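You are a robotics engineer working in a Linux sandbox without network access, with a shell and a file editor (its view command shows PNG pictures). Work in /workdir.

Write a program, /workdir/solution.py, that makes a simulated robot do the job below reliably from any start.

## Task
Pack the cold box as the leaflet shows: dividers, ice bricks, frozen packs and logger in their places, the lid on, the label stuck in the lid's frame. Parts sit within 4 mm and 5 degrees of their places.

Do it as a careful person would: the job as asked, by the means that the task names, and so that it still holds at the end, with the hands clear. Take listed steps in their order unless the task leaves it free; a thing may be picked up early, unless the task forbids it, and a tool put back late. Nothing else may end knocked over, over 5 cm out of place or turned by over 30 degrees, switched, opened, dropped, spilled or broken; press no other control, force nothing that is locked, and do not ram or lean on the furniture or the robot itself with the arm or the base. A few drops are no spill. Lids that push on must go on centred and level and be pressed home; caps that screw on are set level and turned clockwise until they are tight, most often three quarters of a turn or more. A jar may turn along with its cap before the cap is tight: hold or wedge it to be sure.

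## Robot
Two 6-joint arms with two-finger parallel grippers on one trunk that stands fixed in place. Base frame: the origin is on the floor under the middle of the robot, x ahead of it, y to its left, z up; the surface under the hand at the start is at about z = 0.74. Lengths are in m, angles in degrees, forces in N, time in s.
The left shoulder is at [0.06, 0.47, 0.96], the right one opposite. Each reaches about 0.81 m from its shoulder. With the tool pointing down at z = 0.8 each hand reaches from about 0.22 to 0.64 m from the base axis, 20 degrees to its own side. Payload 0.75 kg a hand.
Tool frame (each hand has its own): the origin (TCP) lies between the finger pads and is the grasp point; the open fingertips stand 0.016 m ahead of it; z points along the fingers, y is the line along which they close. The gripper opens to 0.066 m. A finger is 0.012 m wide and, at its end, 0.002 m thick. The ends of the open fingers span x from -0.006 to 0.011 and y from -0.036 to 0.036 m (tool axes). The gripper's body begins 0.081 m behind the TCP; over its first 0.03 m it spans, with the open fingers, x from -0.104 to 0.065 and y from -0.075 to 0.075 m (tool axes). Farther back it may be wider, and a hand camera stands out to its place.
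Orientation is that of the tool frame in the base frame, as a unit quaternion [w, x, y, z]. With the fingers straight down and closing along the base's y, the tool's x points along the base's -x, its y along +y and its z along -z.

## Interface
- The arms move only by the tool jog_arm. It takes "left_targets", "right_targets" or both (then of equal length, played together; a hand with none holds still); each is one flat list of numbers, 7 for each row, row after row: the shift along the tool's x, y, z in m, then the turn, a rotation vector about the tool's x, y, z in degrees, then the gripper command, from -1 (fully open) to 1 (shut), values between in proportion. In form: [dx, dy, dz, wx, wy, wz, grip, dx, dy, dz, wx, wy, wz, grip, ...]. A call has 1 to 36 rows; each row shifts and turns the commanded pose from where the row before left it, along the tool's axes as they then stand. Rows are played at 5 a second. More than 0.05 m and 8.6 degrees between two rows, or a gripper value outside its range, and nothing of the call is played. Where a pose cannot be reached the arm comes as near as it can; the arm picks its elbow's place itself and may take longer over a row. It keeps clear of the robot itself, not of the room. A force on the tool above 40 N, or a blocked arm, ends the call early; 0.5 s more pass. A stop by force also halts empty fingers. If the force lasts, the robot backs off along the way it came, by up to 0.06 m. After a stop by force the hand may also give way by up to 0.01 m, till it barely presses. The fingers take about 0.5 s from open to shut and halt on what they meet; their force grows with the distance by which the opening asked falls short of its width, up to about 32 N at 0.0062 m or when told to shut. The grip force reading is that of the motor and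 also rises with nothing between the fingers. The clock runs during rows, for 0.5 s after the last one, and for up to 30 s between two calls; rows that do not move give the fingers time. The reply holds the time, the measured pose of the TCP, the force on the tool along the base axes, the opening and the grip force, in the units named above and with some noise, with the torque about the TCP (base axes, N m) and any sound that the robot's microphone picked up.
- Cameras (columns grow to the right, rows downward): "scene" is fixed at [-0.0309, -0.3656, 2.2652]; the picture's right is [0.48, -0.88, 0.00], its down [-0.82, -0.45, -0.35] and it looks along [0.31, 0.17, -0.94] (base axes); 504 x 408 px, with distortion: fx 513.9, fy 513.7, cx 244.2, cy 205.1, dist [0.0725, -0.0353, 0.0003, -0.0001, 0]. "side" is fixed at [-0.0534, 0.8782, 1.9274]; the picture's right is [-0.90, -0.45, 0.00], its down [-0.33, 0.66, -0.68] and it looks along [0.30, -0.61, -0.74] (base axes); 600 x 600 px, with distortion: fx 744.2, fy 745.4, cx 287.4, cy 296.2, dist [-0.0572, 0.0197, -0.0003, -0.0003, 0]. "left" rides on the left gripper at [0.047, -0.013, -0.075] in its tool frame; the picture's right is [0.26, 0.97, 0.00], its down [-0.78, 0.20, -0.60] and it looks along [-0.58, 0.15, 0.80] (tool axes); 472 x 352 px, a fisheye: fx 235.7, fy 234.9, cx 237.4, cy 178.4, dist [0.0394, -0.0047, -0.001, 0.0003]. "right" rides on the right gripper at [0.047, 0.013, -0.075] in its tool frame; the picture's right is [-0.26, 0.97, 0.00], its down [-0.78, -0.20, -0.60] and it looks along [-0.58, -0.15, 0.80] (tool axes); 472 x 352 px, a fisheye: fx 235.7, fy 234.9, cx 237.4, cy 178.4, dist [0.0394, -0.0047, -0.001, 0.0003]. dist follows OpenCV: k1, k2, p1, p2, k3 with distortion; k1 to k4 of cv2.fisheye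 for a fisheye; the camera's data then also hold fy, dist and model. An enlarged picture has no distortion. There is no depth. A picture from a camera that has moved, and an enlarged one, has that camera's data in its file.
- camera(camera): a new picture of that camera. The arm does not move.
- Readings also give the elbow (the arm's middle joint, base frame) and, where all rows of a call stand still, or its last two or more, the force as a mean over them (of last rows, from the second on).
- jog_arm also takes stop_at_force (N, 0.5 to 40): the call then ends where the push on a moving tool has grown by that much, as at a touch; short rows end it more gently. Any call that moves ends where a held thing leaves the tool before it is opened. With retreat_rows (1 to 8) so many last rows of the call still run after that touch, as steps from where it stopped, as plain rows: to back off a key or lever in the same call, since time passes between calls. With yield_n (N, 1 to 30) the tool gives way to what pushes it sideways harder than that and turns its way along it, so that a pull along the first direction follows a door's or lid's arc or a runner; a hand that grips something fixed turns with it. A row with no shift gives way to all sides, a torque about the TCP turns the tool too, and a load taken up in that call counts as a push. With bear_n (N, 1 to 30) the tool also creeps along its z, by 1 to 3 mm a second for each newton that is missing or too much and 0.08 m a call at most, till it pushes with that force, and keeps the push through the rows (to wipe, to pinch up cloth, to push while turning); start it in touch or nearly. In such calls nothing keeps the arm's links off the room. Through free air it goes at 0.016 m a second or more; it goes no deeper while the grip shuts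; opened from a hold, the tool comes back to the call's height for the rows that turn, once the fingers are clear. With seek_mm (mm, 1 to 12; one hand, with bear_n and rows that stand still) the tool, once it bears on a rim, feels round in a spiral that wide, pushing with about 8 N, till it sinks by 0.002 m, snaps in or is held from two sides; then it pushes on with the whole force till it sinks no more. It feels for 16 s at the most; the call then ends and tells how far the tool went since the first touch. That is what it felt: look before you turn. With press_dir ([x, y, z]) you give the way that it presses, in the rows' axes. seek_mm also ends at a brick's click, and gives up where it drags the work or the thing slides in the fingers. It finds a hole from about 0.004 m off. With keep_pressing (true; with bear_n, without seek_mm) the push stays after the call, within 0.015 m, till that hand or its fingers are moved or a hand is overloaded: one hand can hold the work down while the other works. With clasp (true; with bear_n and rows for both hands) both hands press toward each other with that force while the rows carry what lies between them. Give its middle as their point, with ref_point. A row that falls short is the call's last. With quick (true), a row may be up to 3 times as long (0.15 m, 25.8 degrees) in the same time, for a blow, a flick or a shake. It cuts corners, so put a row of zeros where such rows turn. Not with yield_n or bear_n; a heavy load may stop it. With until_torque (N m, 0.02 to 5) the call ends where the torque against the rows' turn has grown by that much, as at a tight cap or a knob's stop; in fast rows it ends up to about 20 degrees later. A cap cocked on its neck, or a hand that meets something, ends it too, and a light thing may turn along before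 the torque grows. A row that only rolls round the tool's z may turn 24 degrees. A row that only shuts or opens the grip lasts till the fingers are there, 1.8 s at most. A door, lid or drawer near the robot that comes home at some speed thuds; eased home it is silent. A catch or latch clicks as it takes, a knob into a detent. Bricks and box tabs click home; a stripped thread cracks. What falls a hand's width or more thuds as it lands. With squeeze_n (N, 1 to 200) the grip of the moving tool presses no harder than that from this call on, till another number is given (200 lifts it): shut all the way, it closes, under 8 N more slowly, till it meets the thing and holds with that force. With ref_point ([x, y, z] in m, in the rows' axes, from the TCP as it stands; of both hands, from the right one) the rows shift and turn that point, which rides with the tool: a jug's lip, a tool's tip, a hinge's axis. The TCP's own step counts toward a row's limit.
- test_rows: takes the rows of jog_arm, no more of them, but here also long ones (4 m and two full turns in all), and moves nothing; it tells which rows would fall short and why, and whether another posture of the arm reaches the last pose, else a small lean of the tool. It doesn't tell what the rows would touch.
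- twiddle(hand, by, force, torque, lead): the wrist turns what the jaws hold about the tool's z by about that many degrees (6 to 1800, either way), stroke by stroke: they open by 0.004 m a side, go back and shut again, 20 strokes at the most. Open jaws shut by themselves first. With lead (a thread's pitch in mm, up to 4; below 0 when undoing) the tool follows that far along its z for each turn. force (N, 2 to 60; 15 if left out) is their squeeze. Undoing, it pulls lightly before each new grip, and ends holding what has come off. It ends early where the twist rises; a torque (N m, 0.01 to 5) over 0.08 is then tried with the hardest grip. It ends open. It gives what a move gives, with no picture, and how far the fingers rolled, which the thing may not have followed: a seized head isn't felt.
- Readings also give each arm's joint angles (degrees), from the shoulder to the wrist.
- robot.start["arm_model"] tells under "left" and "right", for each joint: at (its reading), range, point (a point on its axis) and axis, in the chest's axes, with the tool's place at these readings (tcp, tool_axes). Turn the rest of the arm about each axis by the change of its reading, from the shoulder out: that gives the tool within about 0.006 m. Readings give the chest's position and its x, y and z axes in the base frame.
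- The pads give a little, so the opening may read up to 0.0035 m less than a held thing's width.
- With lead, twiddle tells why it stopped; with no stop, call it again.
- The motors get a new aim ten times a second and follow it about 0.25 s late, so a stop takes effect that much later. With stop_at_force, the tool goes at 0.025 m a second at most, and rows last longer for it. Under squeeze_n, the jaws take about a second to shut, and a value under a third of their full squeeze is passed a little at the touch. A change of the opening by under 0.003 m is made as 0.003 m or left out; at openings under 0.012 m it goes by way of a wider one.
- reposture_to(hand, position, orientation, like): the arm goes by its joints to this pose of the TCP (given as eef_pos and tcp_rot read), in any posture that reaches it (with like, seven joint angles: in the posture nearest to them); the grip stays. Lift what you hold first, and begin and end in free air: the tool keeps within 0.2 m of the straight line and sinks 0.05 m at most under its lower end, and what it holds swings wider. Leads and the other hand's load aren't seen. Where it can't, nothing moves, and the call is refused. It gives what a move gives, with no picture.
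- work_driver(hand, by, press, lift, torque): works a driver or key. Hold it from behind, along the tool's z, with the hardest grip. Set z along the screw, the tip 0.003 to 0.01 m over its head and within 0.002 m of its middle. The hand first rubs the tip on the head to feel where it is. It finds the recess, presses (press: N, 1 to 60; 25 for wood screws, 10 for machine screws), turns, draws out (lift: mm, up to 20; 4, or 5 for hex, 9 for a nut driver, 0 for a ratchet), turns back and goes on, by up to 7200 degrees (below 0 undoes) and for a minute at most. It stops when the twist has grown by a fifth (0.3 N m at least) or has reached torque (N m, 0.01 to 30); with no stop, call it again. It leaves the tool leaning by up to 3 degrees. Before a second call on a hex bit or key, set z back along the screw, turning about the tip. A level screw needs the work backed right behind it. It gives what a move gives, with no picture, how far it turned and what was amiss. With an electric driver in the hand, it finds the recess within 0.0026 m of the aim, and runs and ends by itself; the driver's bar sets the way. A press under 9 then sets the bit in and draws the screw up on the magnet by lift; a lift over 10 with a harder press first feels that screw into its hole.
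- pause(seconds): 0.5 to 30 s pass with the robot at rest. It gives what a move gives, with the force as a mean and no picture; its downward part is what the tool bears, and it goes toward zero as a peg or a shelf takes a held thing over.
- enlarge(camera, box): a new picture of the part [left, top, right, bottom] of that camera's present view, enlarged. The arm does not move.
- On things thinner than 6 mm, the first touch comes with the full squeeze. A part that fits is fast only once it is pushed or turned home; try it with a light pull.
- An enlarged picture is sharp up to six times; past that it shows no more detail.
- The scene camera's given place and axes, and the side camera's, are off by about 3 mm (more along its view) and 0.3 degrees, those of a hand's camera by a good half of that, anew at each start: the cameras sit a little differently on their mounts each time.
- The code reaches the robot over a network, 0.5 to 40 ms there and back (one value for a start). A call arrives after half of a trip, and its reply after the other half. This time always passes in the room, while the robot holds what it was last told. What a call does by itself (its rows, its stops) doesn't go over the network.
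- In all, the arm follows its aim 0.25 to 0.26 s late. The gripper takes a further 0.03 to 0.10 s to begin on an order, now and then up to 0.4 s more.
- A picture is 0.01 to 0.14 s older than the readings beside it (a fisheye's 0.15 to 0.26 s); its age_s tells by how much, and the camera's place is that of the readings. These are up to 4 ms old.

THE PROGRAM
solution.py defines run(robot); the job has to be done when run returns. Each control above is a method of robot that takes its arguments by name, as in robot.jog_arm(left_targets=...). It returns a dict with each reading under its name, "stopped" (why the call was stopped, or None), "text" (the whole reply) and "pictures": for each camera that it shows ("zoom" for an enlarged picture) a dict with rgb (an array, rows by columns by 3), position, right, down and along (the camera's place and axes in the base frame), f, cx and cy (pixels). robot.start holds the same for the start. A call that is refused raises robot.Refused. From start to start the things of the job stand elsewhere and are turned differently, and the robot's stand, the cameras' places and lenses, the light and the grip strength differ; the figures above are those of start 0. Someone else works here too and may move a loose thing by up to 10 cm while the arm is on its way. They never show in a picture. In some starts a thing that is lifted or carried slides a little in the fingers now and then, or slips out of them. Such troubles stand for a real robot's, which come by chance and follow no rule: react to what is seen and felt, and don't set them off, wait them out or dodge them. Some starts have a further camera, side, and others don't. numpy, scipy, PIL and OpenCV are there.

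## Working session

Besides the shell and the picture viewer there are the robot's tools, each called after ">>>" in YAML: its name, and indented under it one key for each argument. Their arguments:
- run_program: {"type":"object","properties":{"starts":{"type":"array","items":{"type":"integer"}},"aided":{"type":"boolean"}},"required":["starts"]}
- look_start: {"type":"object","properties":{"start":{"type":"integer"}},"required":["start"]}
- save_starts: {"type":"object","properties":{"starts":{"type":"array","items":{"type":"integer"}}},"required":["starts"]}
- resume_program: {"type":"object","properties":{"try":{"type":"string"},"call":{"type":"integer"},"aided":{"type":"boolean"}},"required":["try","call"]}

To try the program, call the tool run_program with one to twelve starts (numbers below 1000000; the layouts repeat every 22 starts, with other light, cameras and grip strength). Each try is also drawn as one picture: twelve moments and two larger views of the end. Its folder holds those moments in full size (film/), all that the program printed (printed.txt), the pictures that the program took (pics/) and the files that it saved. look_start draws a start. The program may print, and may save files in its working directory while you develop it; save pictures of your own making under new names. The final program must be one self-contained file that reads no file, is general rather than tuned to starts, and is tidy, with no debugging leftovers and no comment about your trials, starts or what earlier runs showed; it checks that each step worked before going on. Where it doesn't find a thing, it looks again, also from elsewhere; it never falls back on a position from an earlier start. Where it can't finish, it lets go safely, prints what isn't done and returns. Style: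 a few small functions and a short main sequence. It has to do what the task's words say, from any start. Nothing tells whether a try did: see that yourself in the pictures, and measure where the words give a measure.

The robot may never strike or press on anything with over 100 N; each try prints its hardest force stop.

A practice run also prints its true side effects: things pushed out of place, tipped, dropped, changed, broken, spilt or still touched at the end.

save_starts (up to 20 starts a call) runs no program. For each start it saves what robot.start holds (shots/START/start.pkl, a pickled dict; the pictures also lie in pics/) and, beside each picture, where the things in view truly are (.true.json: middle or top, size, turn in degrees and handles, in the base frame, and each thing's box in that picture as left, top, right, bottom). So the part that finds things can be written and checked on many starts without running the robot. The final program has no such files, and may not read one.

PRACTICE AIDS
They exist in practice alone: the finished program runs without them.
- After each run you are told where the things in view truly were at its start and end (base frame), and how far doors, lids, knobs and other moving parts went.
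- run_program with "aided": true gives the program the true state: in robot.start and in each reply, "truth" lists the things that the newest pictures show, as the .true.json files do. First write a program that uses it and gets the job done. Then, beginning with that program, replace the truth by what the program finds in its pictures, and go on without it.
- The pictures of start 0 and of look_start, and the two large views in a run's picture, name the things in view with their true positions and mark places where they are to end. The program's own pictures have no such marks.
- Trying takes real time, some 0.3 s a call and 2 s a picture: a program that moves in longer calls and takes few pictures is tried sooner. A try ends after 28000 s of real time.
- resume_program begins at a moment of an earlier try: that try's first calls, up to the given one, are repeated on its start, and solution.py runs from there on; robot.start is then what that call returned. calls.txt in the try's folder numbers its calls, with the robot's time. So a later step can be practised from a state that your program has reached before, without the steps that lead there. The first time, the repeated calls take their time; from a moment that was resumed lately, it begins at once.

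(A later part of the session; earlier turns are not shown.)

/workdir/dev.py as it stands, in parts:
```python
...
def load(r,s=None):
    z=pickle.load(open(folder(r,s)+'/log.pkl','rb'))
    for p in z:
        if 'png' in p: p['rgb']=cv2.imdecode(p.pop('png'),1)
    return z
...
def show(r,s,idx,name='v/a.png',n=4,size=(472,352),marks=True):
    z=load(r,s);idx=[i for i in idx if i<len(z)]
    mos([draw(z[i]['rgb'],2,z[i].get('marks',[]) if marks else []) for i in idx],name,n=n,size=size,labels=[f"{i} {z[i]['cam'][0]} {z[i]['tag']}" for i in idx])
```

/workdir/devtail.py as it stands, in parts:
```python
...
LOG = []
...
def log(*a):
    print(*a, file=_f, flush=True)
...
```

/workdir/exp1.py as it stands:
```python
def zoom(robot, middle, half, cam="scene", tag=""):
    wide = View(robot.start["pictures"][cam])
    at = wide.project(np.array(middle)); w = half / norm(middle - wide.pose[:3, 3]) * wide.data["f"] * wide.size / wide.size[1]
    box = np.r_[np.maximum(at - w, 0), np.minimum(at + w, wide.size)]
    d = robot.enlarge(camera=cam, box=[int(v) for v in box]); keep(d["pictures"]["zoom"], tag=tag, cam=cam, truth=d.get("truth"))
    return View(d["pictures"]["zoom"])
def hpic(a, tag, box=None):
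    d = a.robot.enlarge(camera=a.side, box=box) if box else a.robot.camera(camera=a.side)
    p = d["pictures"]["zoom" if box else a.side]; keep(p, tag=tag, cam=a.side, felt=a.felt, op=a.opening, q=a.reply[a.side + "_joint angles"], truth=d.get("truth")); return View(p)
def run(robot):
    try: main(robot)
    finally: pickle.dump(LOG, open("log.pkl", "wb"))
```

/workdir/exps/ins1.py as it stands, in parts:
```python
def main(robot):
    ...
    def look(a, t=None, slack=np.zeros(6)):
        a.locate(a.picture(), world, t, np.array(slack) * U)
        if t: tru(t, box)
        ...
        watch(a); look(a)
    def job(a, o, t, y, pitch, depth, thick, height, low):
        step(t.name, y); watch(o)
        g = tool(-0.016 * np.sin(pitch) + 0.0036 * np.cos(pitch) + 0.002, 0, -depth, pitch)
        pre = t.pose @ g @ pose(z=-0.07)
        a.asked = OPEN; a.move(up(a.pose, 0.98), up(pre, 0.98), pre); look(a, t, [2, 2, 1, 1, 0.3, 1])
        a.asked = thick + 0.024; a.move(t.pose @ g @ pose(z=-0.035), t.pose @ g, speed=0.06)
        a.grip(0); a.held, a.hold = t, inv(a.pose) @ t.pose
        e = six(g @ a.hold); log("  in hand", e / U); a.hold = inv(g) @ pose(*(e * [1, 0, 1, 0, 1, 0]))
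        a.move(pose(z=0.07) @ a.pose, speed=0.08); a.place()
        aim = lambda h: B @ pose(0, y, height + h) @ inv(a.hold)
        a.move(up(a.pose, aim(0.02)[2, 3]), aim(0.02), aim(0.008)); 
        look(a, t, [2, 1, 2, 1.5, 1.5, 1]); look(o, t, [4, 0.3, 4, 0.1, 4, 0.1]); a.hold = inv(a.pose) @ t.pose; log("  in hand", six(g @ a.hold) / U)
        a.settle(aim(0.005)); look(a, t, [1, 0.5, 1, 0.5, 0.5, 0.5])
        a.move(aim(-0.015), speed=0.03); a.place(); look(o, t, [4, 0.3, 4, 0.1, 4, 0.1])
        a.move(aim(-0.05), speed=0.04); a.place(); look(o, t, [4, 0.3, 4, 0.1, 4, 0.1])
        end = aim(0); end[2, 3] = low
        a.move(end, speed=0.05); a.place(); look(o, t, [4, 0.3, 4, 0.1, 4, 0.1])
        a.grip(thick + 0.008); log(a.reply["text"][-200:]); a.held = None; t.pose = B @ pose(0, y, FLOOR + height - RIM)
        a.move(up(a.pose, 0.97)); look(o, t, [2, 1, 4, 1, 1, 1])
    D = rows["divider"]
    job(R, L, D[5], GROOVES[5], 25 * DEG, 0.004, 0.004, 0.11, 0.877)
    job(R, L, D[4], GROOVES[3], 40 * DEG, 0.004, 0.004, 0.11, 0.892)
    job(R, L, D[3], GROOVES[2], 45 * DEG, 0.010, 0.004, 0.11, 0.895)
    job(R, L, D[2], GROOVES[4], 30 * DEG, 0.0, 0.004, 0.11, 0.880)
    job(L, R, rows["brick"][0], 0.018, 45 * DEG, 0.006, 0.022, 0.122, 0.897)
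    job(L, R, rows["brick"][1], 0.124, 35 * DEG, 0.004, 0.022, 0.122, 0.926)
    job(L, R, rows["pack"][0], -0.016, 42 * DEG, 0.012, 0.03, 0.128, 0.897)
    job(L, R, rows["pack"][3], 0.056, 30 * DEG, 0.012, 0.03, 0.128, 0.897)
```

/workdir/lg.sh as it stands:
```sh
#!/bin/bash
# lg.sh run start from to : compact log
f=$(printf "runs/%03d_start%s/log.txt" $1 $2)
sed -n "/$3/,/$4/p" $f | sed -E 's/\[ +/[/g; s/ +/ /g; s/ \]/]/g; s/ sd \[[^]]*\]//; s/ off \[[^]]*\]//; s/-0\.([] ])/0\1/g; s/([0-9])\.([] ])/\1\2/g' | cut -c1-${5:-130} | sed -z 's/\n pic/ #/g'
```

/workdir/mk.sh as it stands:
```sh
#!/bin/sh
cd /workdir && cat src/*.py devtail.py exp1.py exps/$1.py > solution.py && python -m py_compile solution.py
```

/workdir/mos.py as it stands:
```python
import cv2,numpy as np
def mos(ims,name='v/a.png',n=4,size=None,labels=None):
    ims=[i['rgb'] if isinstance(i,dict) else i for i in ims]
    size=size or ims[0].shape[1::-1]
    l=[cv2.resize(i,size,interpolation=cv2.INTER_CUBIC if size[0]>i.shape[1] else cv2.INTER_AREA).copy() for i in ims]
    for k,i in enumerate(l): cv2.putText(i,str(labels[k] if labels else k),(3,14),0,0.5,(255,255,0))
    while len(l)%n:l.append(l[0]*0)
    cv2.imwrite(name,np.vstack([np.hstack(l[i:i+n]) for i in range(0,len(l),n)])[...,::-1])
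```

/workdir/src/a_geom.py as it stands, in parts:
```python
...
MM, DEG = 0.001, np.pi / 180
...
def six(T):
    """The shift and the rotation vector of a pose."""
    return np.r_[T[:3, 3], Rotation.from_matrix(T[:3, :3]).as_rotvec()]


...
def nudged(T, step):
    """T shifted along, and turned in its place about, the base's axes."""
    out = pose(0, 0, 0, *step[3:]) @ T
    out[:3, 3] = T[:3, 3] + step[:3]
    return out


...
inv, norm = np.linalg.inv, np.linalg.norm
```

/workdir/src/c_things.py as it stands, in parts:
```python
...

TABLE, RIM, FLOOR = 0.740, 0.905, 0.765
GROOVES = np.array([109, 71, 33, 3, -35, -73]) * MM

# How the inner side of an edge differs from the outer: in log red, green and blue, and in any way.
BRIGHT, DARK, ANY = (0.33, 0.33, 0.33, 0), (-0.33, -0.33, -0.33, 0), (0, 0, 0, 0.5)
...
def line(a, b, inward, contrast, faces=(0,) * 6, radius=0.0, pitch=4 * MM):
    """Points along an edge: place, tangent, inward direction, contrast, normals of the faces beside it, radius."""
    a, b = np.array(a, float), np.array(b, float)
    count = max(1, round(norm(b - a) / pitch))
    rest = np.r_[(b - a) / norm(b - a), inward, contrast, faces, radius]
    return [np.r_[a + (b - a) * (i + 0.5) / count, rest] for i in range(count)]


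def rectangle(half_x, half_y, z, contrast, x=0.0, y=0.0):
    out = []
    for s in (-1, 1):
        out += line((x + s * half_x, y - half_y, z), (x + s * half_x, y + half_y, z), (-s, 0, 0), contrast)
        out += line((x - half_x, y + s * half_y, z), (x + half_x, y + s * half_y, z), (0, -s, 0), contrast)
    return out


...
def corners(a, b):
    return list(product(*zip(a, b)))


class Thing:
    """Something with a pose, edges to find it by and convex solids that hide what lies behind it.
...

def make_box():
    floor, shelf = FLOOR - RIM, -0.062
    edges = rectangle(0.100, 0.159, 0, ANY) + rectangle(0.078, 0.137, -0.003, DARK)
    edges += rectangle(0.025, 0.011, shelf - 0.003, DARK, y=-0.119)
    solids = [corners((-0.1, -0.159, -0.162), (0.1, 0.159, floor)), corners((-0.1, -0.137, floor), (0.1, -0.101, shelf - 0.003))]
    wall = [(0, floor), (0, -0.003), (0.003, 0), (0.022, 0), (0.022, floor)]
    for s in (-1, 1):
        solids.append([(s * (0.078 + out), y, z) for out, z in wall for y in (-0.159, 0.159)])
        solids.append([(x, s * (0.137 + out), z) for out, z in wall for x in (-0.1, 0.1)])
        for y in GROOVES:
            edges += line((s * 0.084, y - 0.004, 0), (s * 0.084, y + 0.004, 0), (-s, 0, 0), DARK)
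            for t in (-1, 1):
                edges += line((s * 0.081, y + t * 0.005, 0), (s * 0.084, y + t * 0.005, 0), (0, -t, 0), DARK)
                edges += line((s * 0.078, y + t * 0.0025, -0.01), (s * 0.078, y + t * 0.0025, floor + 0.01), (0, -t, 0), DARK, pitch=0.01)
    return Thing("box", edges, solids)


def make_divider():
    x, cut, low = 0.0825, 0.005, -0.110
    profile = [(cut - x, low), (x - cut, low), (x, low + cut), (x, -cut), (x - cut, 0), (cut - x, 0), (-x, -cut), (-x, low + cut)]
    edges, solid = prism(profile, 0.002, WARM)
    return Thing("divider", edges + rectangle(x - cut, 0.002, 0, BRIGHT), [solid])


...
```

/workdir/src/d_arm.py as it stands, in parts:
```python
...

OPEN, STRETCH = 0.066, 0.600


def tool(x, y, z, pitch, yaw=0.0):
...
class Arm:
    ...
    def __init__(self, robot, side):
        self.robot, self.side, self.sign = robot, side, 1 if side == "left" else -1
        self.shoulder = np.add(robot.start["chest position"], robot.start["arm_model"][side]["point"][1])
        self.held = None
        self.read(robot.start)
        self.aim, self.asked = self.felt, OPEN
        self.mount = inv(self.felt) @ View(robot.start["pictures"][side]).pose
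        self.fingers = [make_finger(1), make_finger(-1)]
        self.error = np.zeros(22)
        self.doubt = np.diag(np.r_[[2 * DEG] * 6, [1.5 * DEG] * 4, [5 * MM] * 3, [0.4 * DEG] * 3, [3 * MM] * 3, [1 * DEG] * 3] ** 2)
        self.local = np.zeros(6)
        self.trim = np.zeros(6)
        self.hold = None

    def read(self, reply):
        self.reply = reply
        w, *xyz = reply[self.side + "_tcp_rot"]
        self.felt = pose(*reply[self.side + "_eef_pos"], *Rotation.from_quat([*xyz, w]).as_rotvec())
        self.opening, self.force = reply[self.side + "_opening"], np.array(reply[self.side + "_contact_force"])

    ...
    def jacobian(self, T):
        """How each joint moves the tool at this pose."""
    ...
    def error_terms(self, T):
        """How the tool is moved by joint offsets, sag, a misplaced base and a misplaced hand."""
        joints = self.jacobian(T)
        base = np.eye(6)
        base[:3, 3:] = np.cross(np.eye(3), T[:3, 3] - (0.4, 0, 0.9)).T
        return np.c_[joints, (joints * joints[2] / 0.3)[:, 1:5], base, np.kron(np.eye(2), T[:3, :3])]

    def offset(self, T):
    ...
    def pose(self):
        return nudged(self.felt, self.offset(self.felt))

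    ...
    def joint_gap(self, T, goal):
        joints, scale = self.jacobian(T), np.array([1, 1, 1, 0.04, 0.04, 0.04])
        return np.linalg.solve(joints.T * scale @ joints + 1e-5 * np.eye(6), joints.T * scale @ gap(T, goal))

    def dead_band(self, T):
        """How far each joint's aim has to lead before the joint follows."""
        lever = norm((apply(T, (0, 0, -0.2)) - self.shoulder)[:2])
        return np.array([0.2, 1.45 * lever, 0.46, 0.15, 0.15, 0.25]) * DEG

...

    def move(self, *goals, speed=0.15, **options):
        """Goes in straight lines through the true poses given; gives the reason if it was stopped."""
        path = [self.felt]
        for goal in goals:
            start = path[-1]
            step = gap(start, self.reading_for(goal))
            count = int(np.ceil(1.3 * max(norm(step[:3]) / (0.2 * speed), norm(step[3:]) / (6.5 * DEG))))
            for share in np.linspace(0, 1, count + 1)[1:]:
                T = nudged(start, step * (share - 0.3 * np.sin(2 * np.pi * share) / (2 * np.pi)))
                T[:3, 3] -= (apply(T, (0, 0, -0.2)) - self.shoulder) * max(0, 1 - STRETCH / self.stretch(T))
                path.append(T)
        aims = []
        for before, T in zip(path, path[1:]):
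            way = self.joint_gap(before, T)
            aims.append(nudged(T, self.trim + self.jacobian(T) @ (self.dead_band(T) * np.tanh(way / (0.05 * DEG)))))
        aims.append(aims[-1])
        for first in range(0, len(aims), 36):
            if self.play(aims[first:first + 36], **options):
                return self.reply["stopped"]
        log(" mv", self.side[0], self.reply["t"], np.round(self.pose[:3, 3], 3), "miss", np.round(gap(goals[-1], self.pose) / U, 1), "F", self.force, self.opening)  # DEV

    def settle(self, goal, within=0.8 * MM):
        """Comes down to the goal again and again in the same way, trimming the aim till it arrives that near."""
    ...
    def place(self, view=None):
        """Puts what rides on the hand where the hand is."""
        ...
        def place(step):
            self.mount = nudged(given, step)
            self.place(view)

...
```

View /workdir/v/a.png

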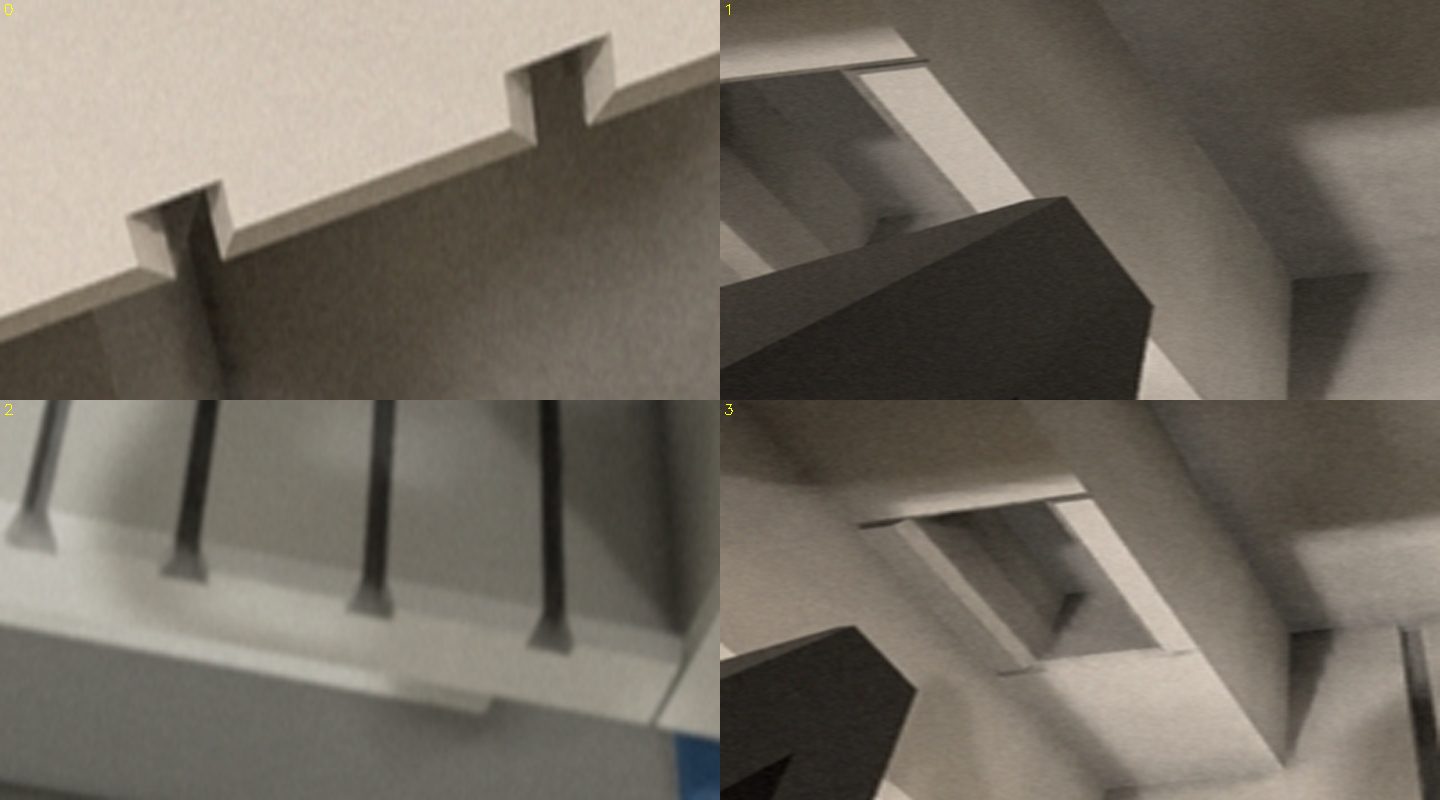

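```bash
cd /workdir && python - <<'EOF'
s=open('src/c_things.py').read()
s=s.replace("0.905, 0.765","0.905, 0.763")
a=s.index("def make_box"); b=s.index("def make_divider")
s=s[:a]+'''def make_box():
    floor, shelf = FLOOR - RIM, -0.063
    edges = rectangle(0.100, 0.159, 0, ANY) + rectangle(0.0805, 0.1395, 0, DARK) + rectangle(0.078, 0.137, -0.004, DARK)
    edges += rectangle(0.0243, 0.0103, shelf, DARK, y=POCKET)
    solids = [corners((-0.1, -0.159, TABLE - RIM), (0.1, 0.159, floor)), corners((-0.1, -0.137, floor), (0.1, -0.101, shelf))]
    wall = [(0, floor), (0, -0.004), (0.0025, 0), (0.022, 0), (0.022, floor)]
    for s in (-1, 1):
        solids.append([(s * (0.078 + out), y, z) for out, z in wall for y in (-0.159, 0.159)])
        solids.append([(x, s * (0.137 + out), z) for out, z in wall for x in (-0.1, 0.1)])
        for y in GROOVES:
            edges += line((s * 0.0835, y - 0.004, 0), (s * 0.0835, y + 0.004, 0), (-s, 0, 0), DARK)
            for t in (-1, 1):
                edges += line((s * 0.0805, y + t * 0.0047, 0), (s * 0.0835, y + t * 0.0047, 0), (0, -t, 0), DARK)
                edges += line((s * 0.078, y + t * 0.0023, -0.01), (s * 0.078, y + t * 0.0023, floor + 0.01), (0, -t, 0), DARK, pitch=0.01)
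    return Thing("box", edges, solids)


'''+s[b:]
s=s.replace("-73]) * MM\n","-73]) * MM\nPOCKET = -0.1187\n")
open('src/c_things.py','w').write(s)
s=open('src/d_arm.py').read()
s=s.replace("speed=0.15, **options","speed=0.15, wobble=0.0, **options")
s=s.replace("""            aims.append(nudged(T, self.trim + self.jacobian(T) @ (self.dead_band(T) * np.tanh(way / (0.05 * DEG)))))
""","""            joints = self.jacobian(T)
            lead = self.dead_band(T) * np.tanh(way / (0.05 * DEG)) + self.load * joints[2] / STIFFNESS
            lead[3:5] += wobble * np.sin((len(path) - 2 - len(aims) + np.arange(2)) * np.pi / 2) * (T is not path[-1])
            aims.append(nudged(T, self.trim + joints @ lead))
""")
s=s.replace("OPEN, STRETCH = 0.066, 0.600\n","OPEN, STRETCH = 0.066, 0.600\nSTIFFNESS = np.array([100, 150, 150, 35, 35, 20])\n")
s=s.replace("        self.hold = None\n","        self.hold, self.load = None, 0.0\n")
s=s.replace('''        log(" mv"''','''        JL.append((self.side, self.load, self.joint_gap(self.felt, self.aim), self.jacobian(self.felt).T @ np.r_[self.force, self.reply[self.side + "_wrist_torque"]], way, self.jacobian(self.felt)[2], self.joint_gap(path[-1], self.felt), len(path), speed))  # DEV
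        log(" mv"''')
open('src/d_arm.py','w').write(s)
s=open('exp1.py').read()
s=s.replace('finally: pickle.dump(LOG, open("log.pkl", "wb"))','finally: pickle.dump(LOG, open("log.pkl", "wb")); pickle.dump(JL, open("jl.pkl", "wb"))')+"JL = []\n"
open('exp1.py','w').write(s)
s=open('exps/ins1.py').read()
a=s.index("        a.settle(aim(0.005))"); b=s.index("        end = aim(0)")
s=s[:a]+'''        def trial(dx, dy, wob, top, tilt=0):
            at = lambda h: B @ pose(dx * MM, y + dy * MM, top + h, ry=tilt * DEG) @ pose(z=height) @ inv(a.hold)
            a.move(at(0.025)); a.move(at(0.008), speed=0.04); a.place(); e = six(inv(B @ pose(0, y, top)) @ t.pose @ pose(z=-height)) / U
            a.move(at(-0.022), speed=0.02, wobble=wob * DEG); a.place(); f = six(inv(B @ pose(0, y, top)) @ t.pose @ pose(z=-height)) / U
            log("TRIAL", t.name, mode, wob, tilt, dx, dy, e.round(1), "->", f.round(1), a.force[2])
        mode = 32
        if test == "d":
            for wob in (0, 0.7):
                for dx, dy in ((0, 0), (2, 0), (-2, 0), (4, 0), (-4, 0), (0, 1.5), (0, -1.5), (0, 3), (0, -3), (0, 4.5), (0, -4.5), (2, 2), (-2, -2)): trial(dx, dy, wob, 0)
                a.move(aim(0.01)); look(a, t, [2, 1, 2, 1.5, 1.5, 1]); look(o, t, [4, 0.3, 4, 0.1, 4, 0.1]); a.hold = inv(a.pose) @ t.pose; log("  in hand", six(g @ a.hold) / U)
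        if test == "b":
            for wob, tilt in ((0, 0), (0.7, 0), (0.7, 2)):
                for dx, dy in ((0, 0), (0, 1.5), (0, -1.5), (0, 3), (0, -3), (0, 4.5), (0, -4.5)): trial(dx, dy, wob, -0.032, tilt)
                a.move(aim(0.01)); look(a, t, [2, 1, 2, 1.5, 1.5, 1]); look(o, t, [4, 0.3, 4, 0.1, 4, 0.1]); a.hold = inv(a.pose) @ t.pose; log("  in hand", six(g @ a.hold) / U)
        a.move(aim(0.02)); a.move(aim(-0.05), speed=0.02, wobble=0.7 * DEG)
'''+s[b:]
s=s.replace("height, low):","height, low, test=None):").replace("a.move(pose(z=0.07) @ a.pose","a.load = dict(divider=0.2, brick=3.7, pack=2)[t.name]; a.move(pose(z=0.07) @ a.pose").replace('log(a.reply["text"][-200:]); a.held = None','a.load = 0; a.held = None')
a=s.index("    job(R, L, D[5]")
s=s[:a]+'''    job(R, L, D[5], GROOVES[4], 35 * DEG, 0.004, 0.004, 0.11, 0.885, "d")
    job(R, L, D[4], GROOVES[3], 40 * DEG, 0.004, 0.004, 0.11, 0.892)
    job(R, L, D[3], GROOVES[2], 45 * DEG, 0.006, 0.004, 0.11, 0.895, "d")
    job(L, R, rows["brick"][0], 0.018, 45 * DEG, 0.006, 0.022, 0.122, 0.897, "b")
    job(L, R, rows["pack"][0], -0.016, 42 * DEG, 0.012, 0.03, 0.128, 0.897, "b")
'''
open('exps/ins2.py','w').write(s)
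EOF
./mk.sh ins2
```

```text
(no output)
```

>>> run_program:
  starts: [3,9]
  aided: true

```text
start 3: the program crashed; ended at 253 s after 151 calls; force stops 2, the hardest at 49 N; side effects: cb divider is still touched; picture: runs/012_start3/film.png
truly, at the start (base frame, m): card divider middle [0.399, -0.268, 0.799], turned -106.0 degrees; card divider middle [0.389, -0.306, 0.799], turned -106.0 degrees; card divider middle [0.378, -0.345, 0.799], turned -106.0 degrees; card divider middle [0.367, -0.383, 0.799], turned -106.0 degrees; card divider middle [0.356, -0.422, 0.799], turned -106.0 degrees; card divider middle [0.346, -0.46, 0.799], turned -106.0 degrees; ice brick middle [0.615, 0.317, 0.805], turned -62.0 degrees; ice brick middle [0.642, 0.265, 0.805], turned -62.0 degrees; ice brick middle [0.669, 0.214, 0.805], turned -62.0 degrees; frozen portion pack middle [0.433, 0.425, 0.808], turned -102.0 degrees; frozen portion pack middle [0.416, 0.363, 0.808], turned -102.0 degrees; frozen portion pack middle [0.4, 0.302, 0.808], turned -102.0 degrees; frozen portion pack middle [0.383, 0.24, 0.808], turned -102.0 degrees; temperature logger middle [0.524, -0.225, 0.782], turned -100.0 degrees; cold box lid middle [0.651, -0.015, 0.765], turned -90.0 degrees; shipping label middle [0.563, -0.373, 0.815], turned -89.0 degrees
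truly, at the end (base frame, m): card divider middle [0.433, -0.077, 0.823], turned -90.0 degrees; card divider middle [0.411, -0.01, 0.831], turned -90.0 degrees; card divider middle [0.412, 0.018, 0.969], turned -89.0 degrees; card divider middle [0.369, -0.379, 0.799], turned -106.0 degrees; card divider middle [0.358, -0.418, 0.799], turned -106.0 degrees; card divider middle [0.347, -0.456, 0.799], turned -106.0 degrees; ice brick middle [0.615, 0.317, 0.805], turned -62.0 degrees; ice brick middle [0.642, 0.265, 0.805], turned -62.0 degrees; ice brick middle [0.669, 0.214, 0.805], turned -62.0 degrees; frozen portion pack middle [0.433, 0.425, 0.808], turned -102.0 degrees; frozen portion pack middle [0.416, 0.363, 0.808], turned -102.0 degrees; frozen portion pack middle [0.4, 0.302, 0.808], turned -102.0 degrees; frozen portion pack middle [0.383, 0.24, 0.808], turned -102.0 degrees; temperature logger middle [0.515, -0.275, 0.749], turned 80.0 degrees; cold box lid middle [0.651, -0.015, 0.765], turned -90.0 degrees; shipping label middle [0.563, -0.373, 0.815], turned -89.0 degrees
Traceback (most recent call last):
  File "solution.py", line 626, in run
    try: main(robot)
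         ~~~~^^^^^^^
  File "solution.py", line 684, in main
    job(R, L, D[3], GROOVES[2], 45 * DEG, 0.006, 0.004, 0.11, 0.895, "d")
    ~~~^^^^^^^^^^^^^^^^^^^^^^^^^^^^^^^^^^^^^^^^^^^^^^^^^^^^^^^^^^^^^^^^^^
  File "solution.py", line 670, in job
    for dx, dy in ((0, 0), (2, 0), (-2, 0), (4, 0), (-4, 0), (0, 1.5), (0, -1.5), (0, 3), (0, -3), (0, 4.5), (0, -4.5), (2, 2), (-2, -2)): trial(dx, dy, wob, 0)
                                                                                                                                           ~~~~~^^^^^^^^^^^^^^^^
  File "solution.py", line 664, in trial
    a.move(at(0.025)); a.move(at(0.008), speed=0.04); a.place(); e = six(inv(B @ pose(0, y, top)) @ t.pose @ pose(z=-height)) / U
    ~~~~~~^^^^^^^^^^^
  File "solution.py", line 478, in move
    if self.play(aims[first:first + 36], **options):
       ~~~~~~~~~^^^^^^^^^^^^^^^^^^^^^^^^^^^^^^^^^^^
  File "solution.py", line 452, in play
    self.read(self.robot.jog_arm(**{self.side + "_targets": [float(v) for v in rows]}, **options))
              ~~~~~~~~~~~~~~~~~~^^^^^^^^^^^^^^^^^^^^^^^^^^^^^^^^^^^^^^^^^^^^^^^^^^^^^^^^^^^^^^^^^
Refused: row 1 steps farther than a row can; nothing moved

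start 9: the program crashed; ended at 257 s after 154 calls; force stops 2, the hardest at 51 N; side effects: cb divider is still touched; picture: runs/012_start9/film.png
truly, at the start (base frame, m): card divider middle [0.364, -0.231, 0.799], turned -94.0 degrees; card divider middle [0.361, -0.27, 0.799], turned -94.0 degrees; card divider middle [0.358, -0.31, 0.799], turned -94.0 degrees; card divider middle [0.355, -0.35, 0.799], turned -94.0 degrees; card divider middle [0.353, -0.39, 0.799], turned -94.0 degrees; card divider middle [0.35, -0.43, 0.799], turned -94.0 degrees; ice brick middle [0.608, 0.327, 0.805], turned -105.0 degrees; ice brick middle [0.593, 0.271, 0.805], turned -105.0 degrees; ice brick middle [0.579, 0.214, 0.805], turned -105.0 degrees; frozen portion pack middle [0.354, 0.426, 0.808], turned -80.0 degrees; frozen portion pack middle [0.362, 0.362, 0.808], turned -80.0 degrees; frozen portion pack middle [0.369, 0.299, 0.808], turned -80.0 degrees; frozen portion pack middle [0.376, 0.235, 0.808], turned -80.0 degrees; temperature logger middle [0.544, -0.303, 0.782], turned -92.0 degrees; cold box lid middle [0.651, -0.015, 0.765], turned -90.0 degrees; shipping label middle [0.554, -0.413, 0.815], turned -125.0 degrees
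truly, at the end (base frame, m): card divider middle [0.411, -0.049, 0.818], turned -90.0 degrees; card divider middle [0.413, -0.011, 0.818], turned -90.0 degrees; card divider middle [0.412, 0.026, 0.954], turned -90.0 degrees; card divider middle [0.356, -0.347, 0.799], turned -94.0 degrees; card divider middle [0.353, -0.387, 0.799], turned -94.0 degrees; card divider middle [0.35, -0.427, 0.799], turned -94.0 degrees; ice brick middle [0.608, 0.327, 0.805], turned -105.0 degrees; ice brick middle [0.593, 0.271, 0.805], turned -105.0 degrees; ice brick middle [0.579, 0.214, 0.805], turned -105.0 degrees; frozen portion pack middle [0.354, 0.426, 0.808], turned -80.0 degrees; frozen portion pack middle [0.362, 0.362, 0.808], turned -80.0 degrees; frozen portion pack middle [0.369, 0.299, 0.808], turned -80.0 degrees; frozen portion pack middle [0.376, 0.235, 0.808], turned -80.0 degrees; temperature logger middle [0.544, -0.303, 0.782], turned -92.0 degrees; cold box lid middle [0.651, -0.015, 0.765], turned -90.0 degrees; shipping label middle [0.554, -0.413, 0.815], turned -125.0 degrees
Traceback (most recent call last):
  File "solution.py", line 626, in run
    try: main(robot)
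         ~~~~^^^^^^^
  File "solution.py", line 684, in main
    job(R, L, D[3], GROOVES[2], 45 * DEG, 0.006, 0.004, 0.11, 0.895, "d")
    ~~~^^^^^^^^^^^^^^^^^^^^^^^^^^^^^^^^^^^^^^^^^^^^^^^^^^^^^^^^^^^^^^^^^^
  File "solution.py", line 670, in job
    for dx, dy in ((0, 0), (2, 0), (-2, 0), (4, 0), (-4, 0), (0, 1.5), (0, -1.5), (0, 3), (0, -3), (0, 4.5), (0, -4.5), (2, 2), (-2, -2)): trial(dx, dy, wob, 0)
                                                                                                                                           ~~~~~^^^^^^^^^^^^^^^^
  File "solution.py", line 664, in trial
    a.move(at(0.025)); a.move(at(0.008), speed=0.04); a.place(); e = six(inv(B @ pose(0, y, top)) @ t.pose @ pose(z=-height)) / U
    ~~~~~~^^^^^^^^^^^
  File "solution.py", line 478, in move
    if self.play(aims[first:first + 36], **options):
       ~~~~~~~~~^^^^^^^^^^^^^^^^^^^^^^^^^^^^^^^^^^^
  File "solution.py", line 452, in play
    self.read(self.robot.jog_arm(**{self.side + "_targets": [float(v) for v in rows]}, **options))
              ~~~~~~~~~~~~~~~~~~^^^^^^^^^^^^^^^^^^^^^^^^^^^^^^^^^^^^^^^^^^^^^^^^^^^^^^^^^^^^^^^^^
Refused: row 1 steps farther than a row can; nothing moved
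```

```bash
cd /workdir && python - <<'EOF'
import re
for s in (3,9):
    out={}
    for l in open(f'runs/012_start{s}/log.txt'):
        if l.startswith('##'): job=l[3:].strip()
        if l.startswith('TRIAL'):
            v=[float(x) for x in re.findall(r'-?\d+\.?\d*',l)]
            out.setdefault((job,v[1],v[2]),[]).append(f"({v[5]:.0f},{v[6]:.1f}){v[13]:.0f}")
        if 'STOP' in l: print(l[:100])
    for k,v in out.items(): print(s,k,' '.join(v))
EOF
grep "in hand" runs/012_start3/log.txt
```

```text
STOP right stopped in row 12 (right hand): the force on the tool passed its limit at 40 N (the readi
STOP right stopped in row 9 (right hand): the force on the tool passed its limit at 49 N (the readin
3 ('divider -0.035', 0.0, 0.0) (1,-0.7)-24 (1,-0.6)-24 (-2,-0.5)-23 (3,-0.0)-9 (-5,0.4)-22 (-0,1.6)-7 (-1,-0.2)-10 (0,2.3)-8 (-1,-2.2)-16 (-0,3.7)-16 (-2,-3.8)-17 (2,2.2)-20 (-1,-2.7)-21
3 ('divider -0.035', 0.7, 0.0) (-0,0.2)-24 (0,1.4)-10 (-2,-0.7)-9 (3,0.8)-12 (-4,0.4)-17 (1,2.1)-20 (1,-2.1)-21 (-0,3.0)-22 (-1,-1.7)-22 (1,3.9)-22 (-1,-4.0)-22 (2,2.6)-24 (-0,-2.0)-22
3 ('divider 0.033', 0.0, 0.0) (0,-0.4)12
STOP right stopped in row 10 (right hand): the force on the tool passed its limit at 45 N (the readi
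STOP right stopped in row 9 (right hand): the force on the tool passed its limit at 51 N (the readin
9 ('divider -0.035', 0.0, 0.0) (-1,1.1)-7 (0,0.8)-7 (-3,0.1)-9 (2,1.1)-12 (-6,-0.4)-18 (-1,1.6)-20 (-1,-1.3)-21 (1,1.7)-22 (-3,-2.8)-22 (-2,5.2)-22 (-3,-3.4)-23 (1,2.2)-23 (-1,-4.7)-23
9 ('divider -0.035', 0.7, 0.0) (-1,0.2)-25 (-0,-0.6)-24 (-3,-0.2)-22 (1,-0.4)-25 (-5,-0.1)-9 (-2,1.7)-9 (-2,-1.5)-17 (-2,3.0)-20 (-2,-3.3)-20 (-1,4.2)-20 (-2,-4.3)-21 (1,1.9)-21 (-2,-3.9)-21
9 ('divider 0.033', 0.0, 0.0) (1,3.2)-6 (3,3.5)-6
  in hand [-1.844 -1.796 -1.287 -0.55   0.208  0.047]
  in hand [-1.98  -0.078 -3.901 -0.48   0.021 -0.2  ]
  in hand [ 0.781 -0.153 -6.372  0.331 16.454 -1.074]
  in hand [-1.553 -0.052 -9.233 -0.239 26.81  -0.891]
  in hand [-1.126 -1.917 -1.853 -1.129 -0.022  0.4  ]
  in hand [-2.329 -0.057 -6.195 -1.     0.159  0.178]
  in hand [ 0.731 -1.722  0.096 -0.912 -0.499  0.43 ]
  in hand [ 2.032 -0.582  5.638 -0.108  0.953 -0.156]
```

```bash
cd /workdir && python -c "
from dev import *
z=load(12,3)
for i,p in enumerate(z):
    print(i,p.get('t'),p['tag'],[(t['centre'],t['yaw'],t['tilt']) for t in p['truth'] or [] if 'logger' in t['name']])
" | awk '{k=$0; sub(/^[^[]*/,"",k); if(k!=p && k!="[]"){print prev; print; p=k}; prev=$0}'; grep -h TRIAL runs/012_start9/log.txt | sed -n '1,4p;14,19p;27,28p' | sed -E 's/ +/ /g'; grep -h TRIAL runs/012_start3/log.txt | sed -n '1,7p;14,16p' | sed -E 's/ +/ /g'; ./lg.sh 12 9 "## divider 0.003" "zzz" | grep -v "loc l" | head -24
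```

```text
0 None box [([0.524, -0.225, 0.782], -100.0, 0)]
23 202.6 divider 0.003 [([0.524, -0.225, 0.782], -100.0, 0)]
24 235.9 divider 0.033 [([0.515, -0.275, 0.749], 80.0, 90)]
TRIAL divider 32 0 0 0 0 [-1.4 1.1 8.3 -0.1 -0. 0.1] -> [ 3.1 4.1 -6.8 0.5 -1.4 0.7] 17.3
TRIAL divider 32 0 0 2 0 [ 0.3 0.8 5.1 -0.5 0.3 0.1] -> [ 3.4 4.9 -7.2 0.7 -1.3 0.5] 16.5
TRIAL divider 32 0 0 -2 0 [-3. 0.1 8.7 -0.4 0.2 0.1] -> [ 1.8 2.4 -8.8 0.5 -1.2 0.3] 16.1
TRIAL divider 32 0 0 4 0 [ 1.8 1.1 8.4 -0.3 0.1 0.1] -> [ 4.1 3.7 -11.7 0.1 -0.8 0.7] 14.2
TRIAL divider 32 0.7 0 0 0 [-0.7 0.2 6.1 -0.2 0.2 0.1] -> [ -0. -0.6 -24.7 -0.3 0.2 -0.2] 4.1
TRIAL divider 32 0.7 0 2 0 [-0. -0.6 4.8 -0.6 0.1 0.1] -> [ 0.2 0.5 -24.5 -0.4 0.3 -0.2] 4.0
TRIAL divider 32 0.7 0 -2 0 [-3.1 -0.2 6.4 -0.4 -0. -0.2] -> [ -0.1 -0.8 -22.2 -0.4 -0.4 -0.2] 3.8
TRIAL divider 32 0.7 0 4 0 [ 1.4 -0.4 4.2 -0.5 0.2 -0. ] -> [ 1.6 0.4 -24.6 -0.4 0.2 -0. ] 2.7
TRIAL divider 32 0.7 0 -4 0 [-5.1 -0.1 7.3 -0.4 -0.1 -0.1] -> [ 2.2 1.7 -9. 0.3 -1.5 -0.1] 14.1
TRIAL divider 32 0.7 0 0 1.5 [-2.3 1.7 5.9 -0.6 0.1 0.1] -> [ 4.4 4.6 -9.1 0.2 -1.6 0.3] 15.0
TRIAL divider 32 0 0 0 0 [0.7 3.2 7.6 0.2 0. 0.2] -> [ 3.7 7.3 -5.9 1.3 -1.4 0.5] 14.5
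TRIAL divider 32 0 0 2 0 [ 2.6 3.5 8.2 0.5 -0.1 0.4] -> [ 3.7 8.3 -6. 1.4 -1.3 0.8] 16.5
TRIAL divider 32 0 0 0 0 [ 0.7 -0.7 8.6 -0.2 -0. -0.2] -> [ -0.9 -0.3 -23.5 -0.5 0.3 -0.2] 3.6
TRIAL divider 32 0 0 2 0 [ 1.1 -0.6 7.7 -0.6 0.1 0.2] -> [ 0.5 0.9 -24. -0.4 0.2 0.1] 3.9
TRIAL divider 32 0 0 -2 0 [-1.9 -0.5 4.2 -0.4 0.1 -0. ] -> [ 0.1 -1.4 -23.1 -0.6 -0.3 -0.4] 3.6
TRIAL divider 32 0 0 4 0 [ 2.9 -0. 4.3 -0.4 0.2 0.1] -> [ 4.7 4.4 -9.2 0.3 -1.2 0.6] 13.1
TRIAL divider 32 0 0 -4 0 [-4.8 0.4 8.2 -0.3 -0. 0.3] -> [ -1.2 -1. -22.1 -0.4 -0.2 -0.1] 4.0
TRIAL divider 32 0 0 0 1.5 [-0. 1.6 10. -0.2 0.1 -0.1] -> [ 3.7 5.4 -7.3 0.5 -1.3 0.4] 14.2
TRIAL divider 32 0 0 0 -1.5 [-1.3 -0.2 7.5 -0.3 0.1 0.3] -> [ 2.6 2.3 -10.1 0.3 -1.3 0.4] 6.7
TRIAL divider 32 0.7 0 0 0 [-0.4 0.2 6. -0.5 0. 0. ] -> [ -0.1 1.4 -24.2 0. -0.2 0.1] 4.1
TRIAL divider 32 0.7 0 2 0 [ 0.4 1.4 9.1 -0.2 -0. 0.1] -> [ 2.3 6. -9.9 0.2 -1.2 0.9] 10.1
TRIAL divider 32 0.7 0 -2 0 [-1.8 -0.7 7.3 -0.4 -0.1 -0.4] -> [ 3.2 3.5 -9.1 0.4 -1.4 0.2] 11.9
## divider 0.003
 mv l 201.3 [0.407 0.24 1.075] miss [-0.6 -1 -0.2 -0.5 0 -0.2] F [-1.1 -1.4 2.1] 0.066
 mv r 205.3 [0.315 -0.261 0.904] miss [0.4 1.4 0.6 0.4 0.2 0.8] F [0.9 1.3 4.1] 0.066
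 loc r [0.3 0.6 0.6 0 0.1 -0.1] [-1.5 0 0 0.1 0.1 -0.4] li0.50/12 di0.70/50 di0.70/75 di0.66/80 di0.61/115 di0.74/130 lo0.89/33 la # 19
 TRUE [0.361, -0.27, 0.799] -94.0 0 [0.744, 0.854] est-true [7.2 0 0] rot [0.1 0.1 -4.3]
 mv r 207.9 [0.358 -0.263 0.849] miss [0.1 1.7 -1.1 0.7 0.5 0.8] F [-5.5 -4.7 3.5] 0.0279
 grip r 0.0028 32.6
 in hand [-0.433 -1.573 0.765 -0.83 -0.707 -0.258]
 mv r 211.3 [0.358 -0.263 0.917] miss [-0.9 0.6 -2.8 0.1 0.3 0.5] F [-0.7 0 -6.2] 0.0028
 mv r 215.8 [0.401 -0.008 1.012] miss [0 -1.8 -6.5 -0.9 0.3 0.2] F [-3.5 -7.7 0.2] 0.0028
 loc r [-0.8 -1.3 0 0 0.2 0.2] [1.6 -0.1 1.6 -0.3 0.7 -0.3] bo0.91/383 li0.72/75 di0.36/10 di0.69/56 br0.62/37 br0.62/25 br1.00/33 # 20
 TRUE [0.41, -0.015, 0.961] -90.0 1 [0.906, 1.017] est-true [0.5 -0.6 1.8] rot [-1.3 1.1 0.2]
 TRUE [0.41, -0.014, 0.961] -90.0 1 [0.906, 1.017] est-true [-0.7 -1.7 0.8] rot [-1.3 0.6 0.2]
 in hand [-0.573 -0.188 1.319 -0.292 -0.473 -0.269]
 mv r 217.4 [0.401 -0.007 1.025] miss [-0.2 -1.1 -4.9 -0.5 0.4 0.1] F [-0.4 -2.2 -6.6] 0.0028
 mv r 222.6 [0.396 0.003 0.995] miss [-5.8 9 35.6 1.9 -3 2.3] F [-4.6 5.6 30.1] 0.0047
STOP right stopped in row 9 (right hand): the force on the tool passed its limit at 51 N (the readings are from after the stop); t
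 TRUE [0.408, -0.006, 0.946] -90.0 6 [0.885, 1.007] est-true [-1.7 3.4 -0.8] rot [2.2 -4.4 2.1]
 grip r 0.0121 0.3
 mv r 227.6 [0.395 0.001 0.995] miss [0 0 0 0 0 0] F [-2 -4.8 0.1] 0.0121
 TRUE [0.411, -0.049, 0.818] -90.0 0 [0.763, 0.873] est-true [-0.5 38.1 -3.3] rot [0 0.3 0.1]
## divider 0.033
 mv l 229.4 [0.407 0.241 1.076] miss [-0.5 0.1 1.1 -0.5 -0.1 0] F [4.6 -1.5 -1.4] 0.066
 mv r 234.3 [0.307 -0.296 0.895] miss [0.7 5.2 -2.8 1.4 -0.2 0.6] F [0.1 0.1 2.6] 0.066
```

```bash
cd /workdir && ls runs/012_start3 runs/012_start3/film; ./lg.sh 12 3 "## divider 0.003" "zzz" | grep -v "loc \|TRUE" | head -16; python -c "
from dev import *
z=load(12,3)
for i,p in list(enumerate(z))[17:]:
    print(i,p.get('t'),p['cam'],p['tag'],[(t['centre'],t['yaw'],t['tilt']) for t in p['truth'] or [] if 'logger' in t['name']])
show(12,3,[19,20,21,22,23,24],n=3,marks=False)"
```

```text
runs/012_start3:
calls.txt
film
film.png
jl.pkl
log.pkl
log.txt
pics
printed.txt
solution.py

runs/012_start3/film:
00_0s.png
01_20s.png
02_42s.png
03_59s.png
04_76s.png
05_92s.png
06_108s.png
07_130s.png
08_155s.png
09_187s.png
10_224s.png
11_253s.png
## divider 0.003
 mv l 202.6 [0.417 0.239 1.073] miss [-1.6 -1.1 -2 -0.6 0.5 -0.4] F [-8 1.3 -3.2] 0.066
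 mv r 206.7 [0.342 -0.285 0.905] miss [-1.7 1.7 1.5 0.7 -0.2 0.3] F [-0.9 1.2 4] 0.0658
 mv r 209.4 [0.386 -0.296 0.852] miss [0.4 3.3 2 0.8 -0.2 0.2] F [-5.2 -4 3.1] 0.0278
 grip r 0.003 27.2
 in hand [-1.126 -1.917 -1.853 -1.129 -0.022 0.4]
 mv r 212.8 [0.387 -0.297 0.922] miss [-0.8 0.2 0.4 0.7 0 0] F [-1 0 -5.6] 0.003
 mv r 217.3 [0.412 -0.008 1.021] miss [-0.3 -1.2 0 0.1 0 0] F [-2.1 -6.5 1.4] 0.003
 in hand [-2.329 -0.057 -6.195 -1 0.159 0.178]
 mv r 218.9 [0.412 -0.007 1.035] miss [-0.9 -0.8 -2 -0.1 0.1 0] F [-5.7 -13 -4] 0.003
 mv r 224.3 [0.415 -0.007 0.966] miss [2 -0.6 -1.3 0.2 -0.1 -0.1] F [1.9 2.8 3.2] 0.003
STOP right stopped in row 9 (right hand): the force on the tool passed its limit at 49 N (the readings are from after the stop); t
 grip r 0.012 0.1
 mv r 229.4 [0.414 -0.006 0.967] miss [-1.4 0.3 -3.3 -0.2 0.7 0.1] F [0 1.3 -4.7] 0.012
## divider 0.033
 mv l 231.2 [0.419 0.242 1.076] miss [0.7 1 0.6 -0.5 0.3 0] F [5.2 -0.8 -2.6] 0.066
17 30.3 left divider -0.035 [([0.524, -0.225, 0.782], -100.0, 0)]
18 30.3 left divider -0.035 [([0.524, -0.225, 0.782], -100.0, 0)]
19 206.7 right divider 0.003 [([0.524, -0.225, 0.782], -100.0, 0)]
20 217.3 right divider 0.003 [([0.524, -0.225, 0.782], -100.0, 0)]
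21 202.6 left divider 0.003 [([0.524, -0.225, 0.782], -100.0, 0)]
22 202.6 left divider 0.003 [([0.524, -0.225, 0.782], -100.0, 0)]
23 202.6 left divider 0.003 [([0.524, -0.225, 0.782], -100.0, 0)]
24 235.9 right divider 0.033 [([0.515, -0.275, 0.749], 80.0, 90)]
25 247.1 right divider 0.033 [([0.515, -0.275, 0.749], 80.0, 90)]
26 231.2 left divider 0.033 [([0.515, -0.275, 0.749], 80.0, 90)]
```

View /workdir/runs/012_start3/film.png

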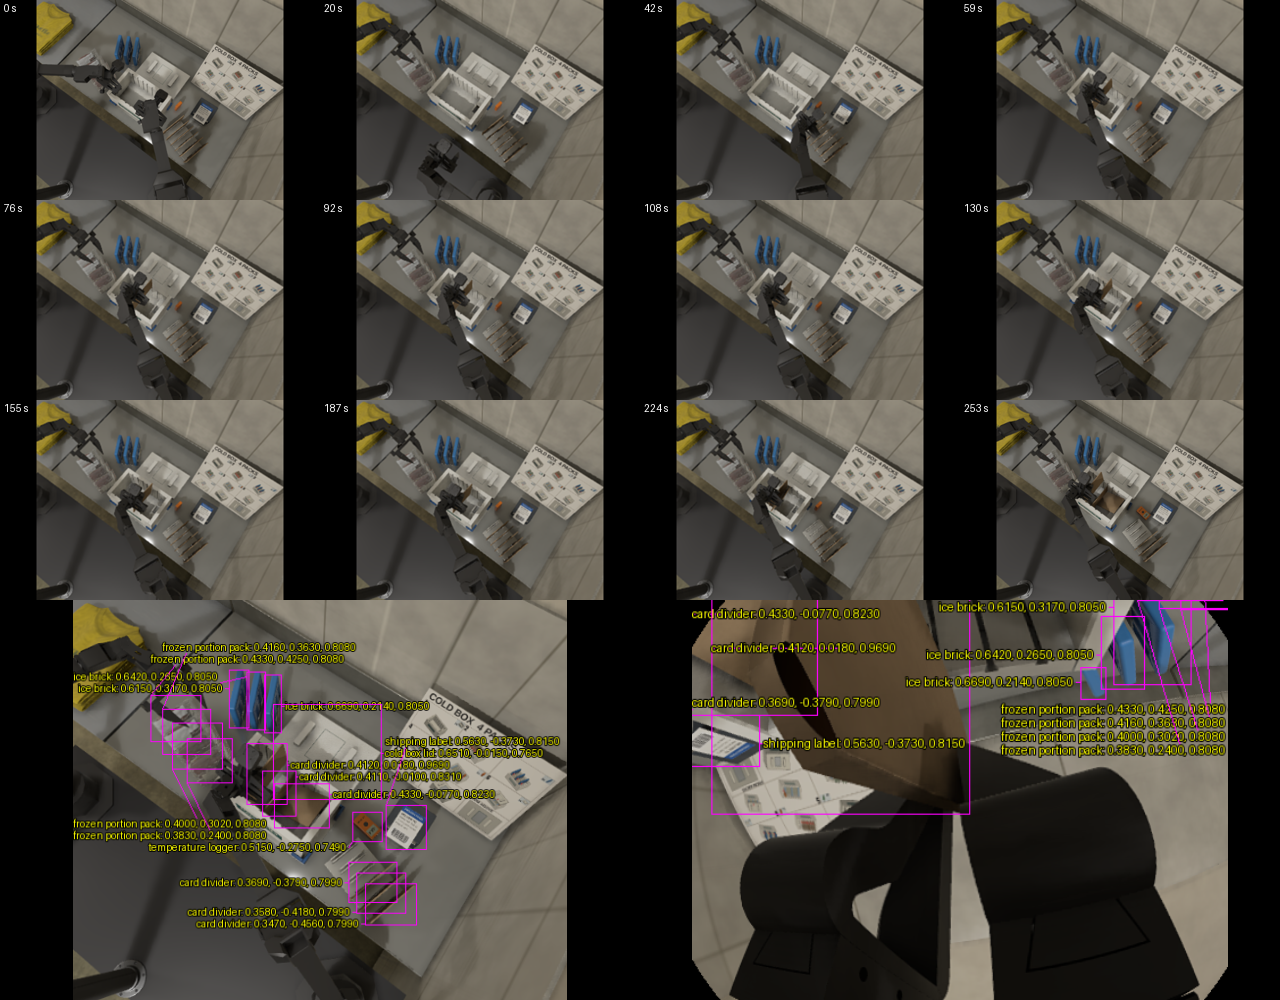

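```bash
cd /workdir && python -c "
from dev import *
f=sorted(glob.glob('runs/012_start3/film/*'))
ims=[cv2.imread(f[i])[...,::-1] for i in (6,7,10,11)];print(ims[0].shape)
h,w=ims[0].shape[:2]
z=load(12,3)
mos([i[int(h*.25):int(h*.8),int(w*.2):int(w*.75)] for i in ims]+[z[23]['rgb'],z[24]['rgb']],n=3,size=(500,400))"
```

```text
(400, 640, 3)
```

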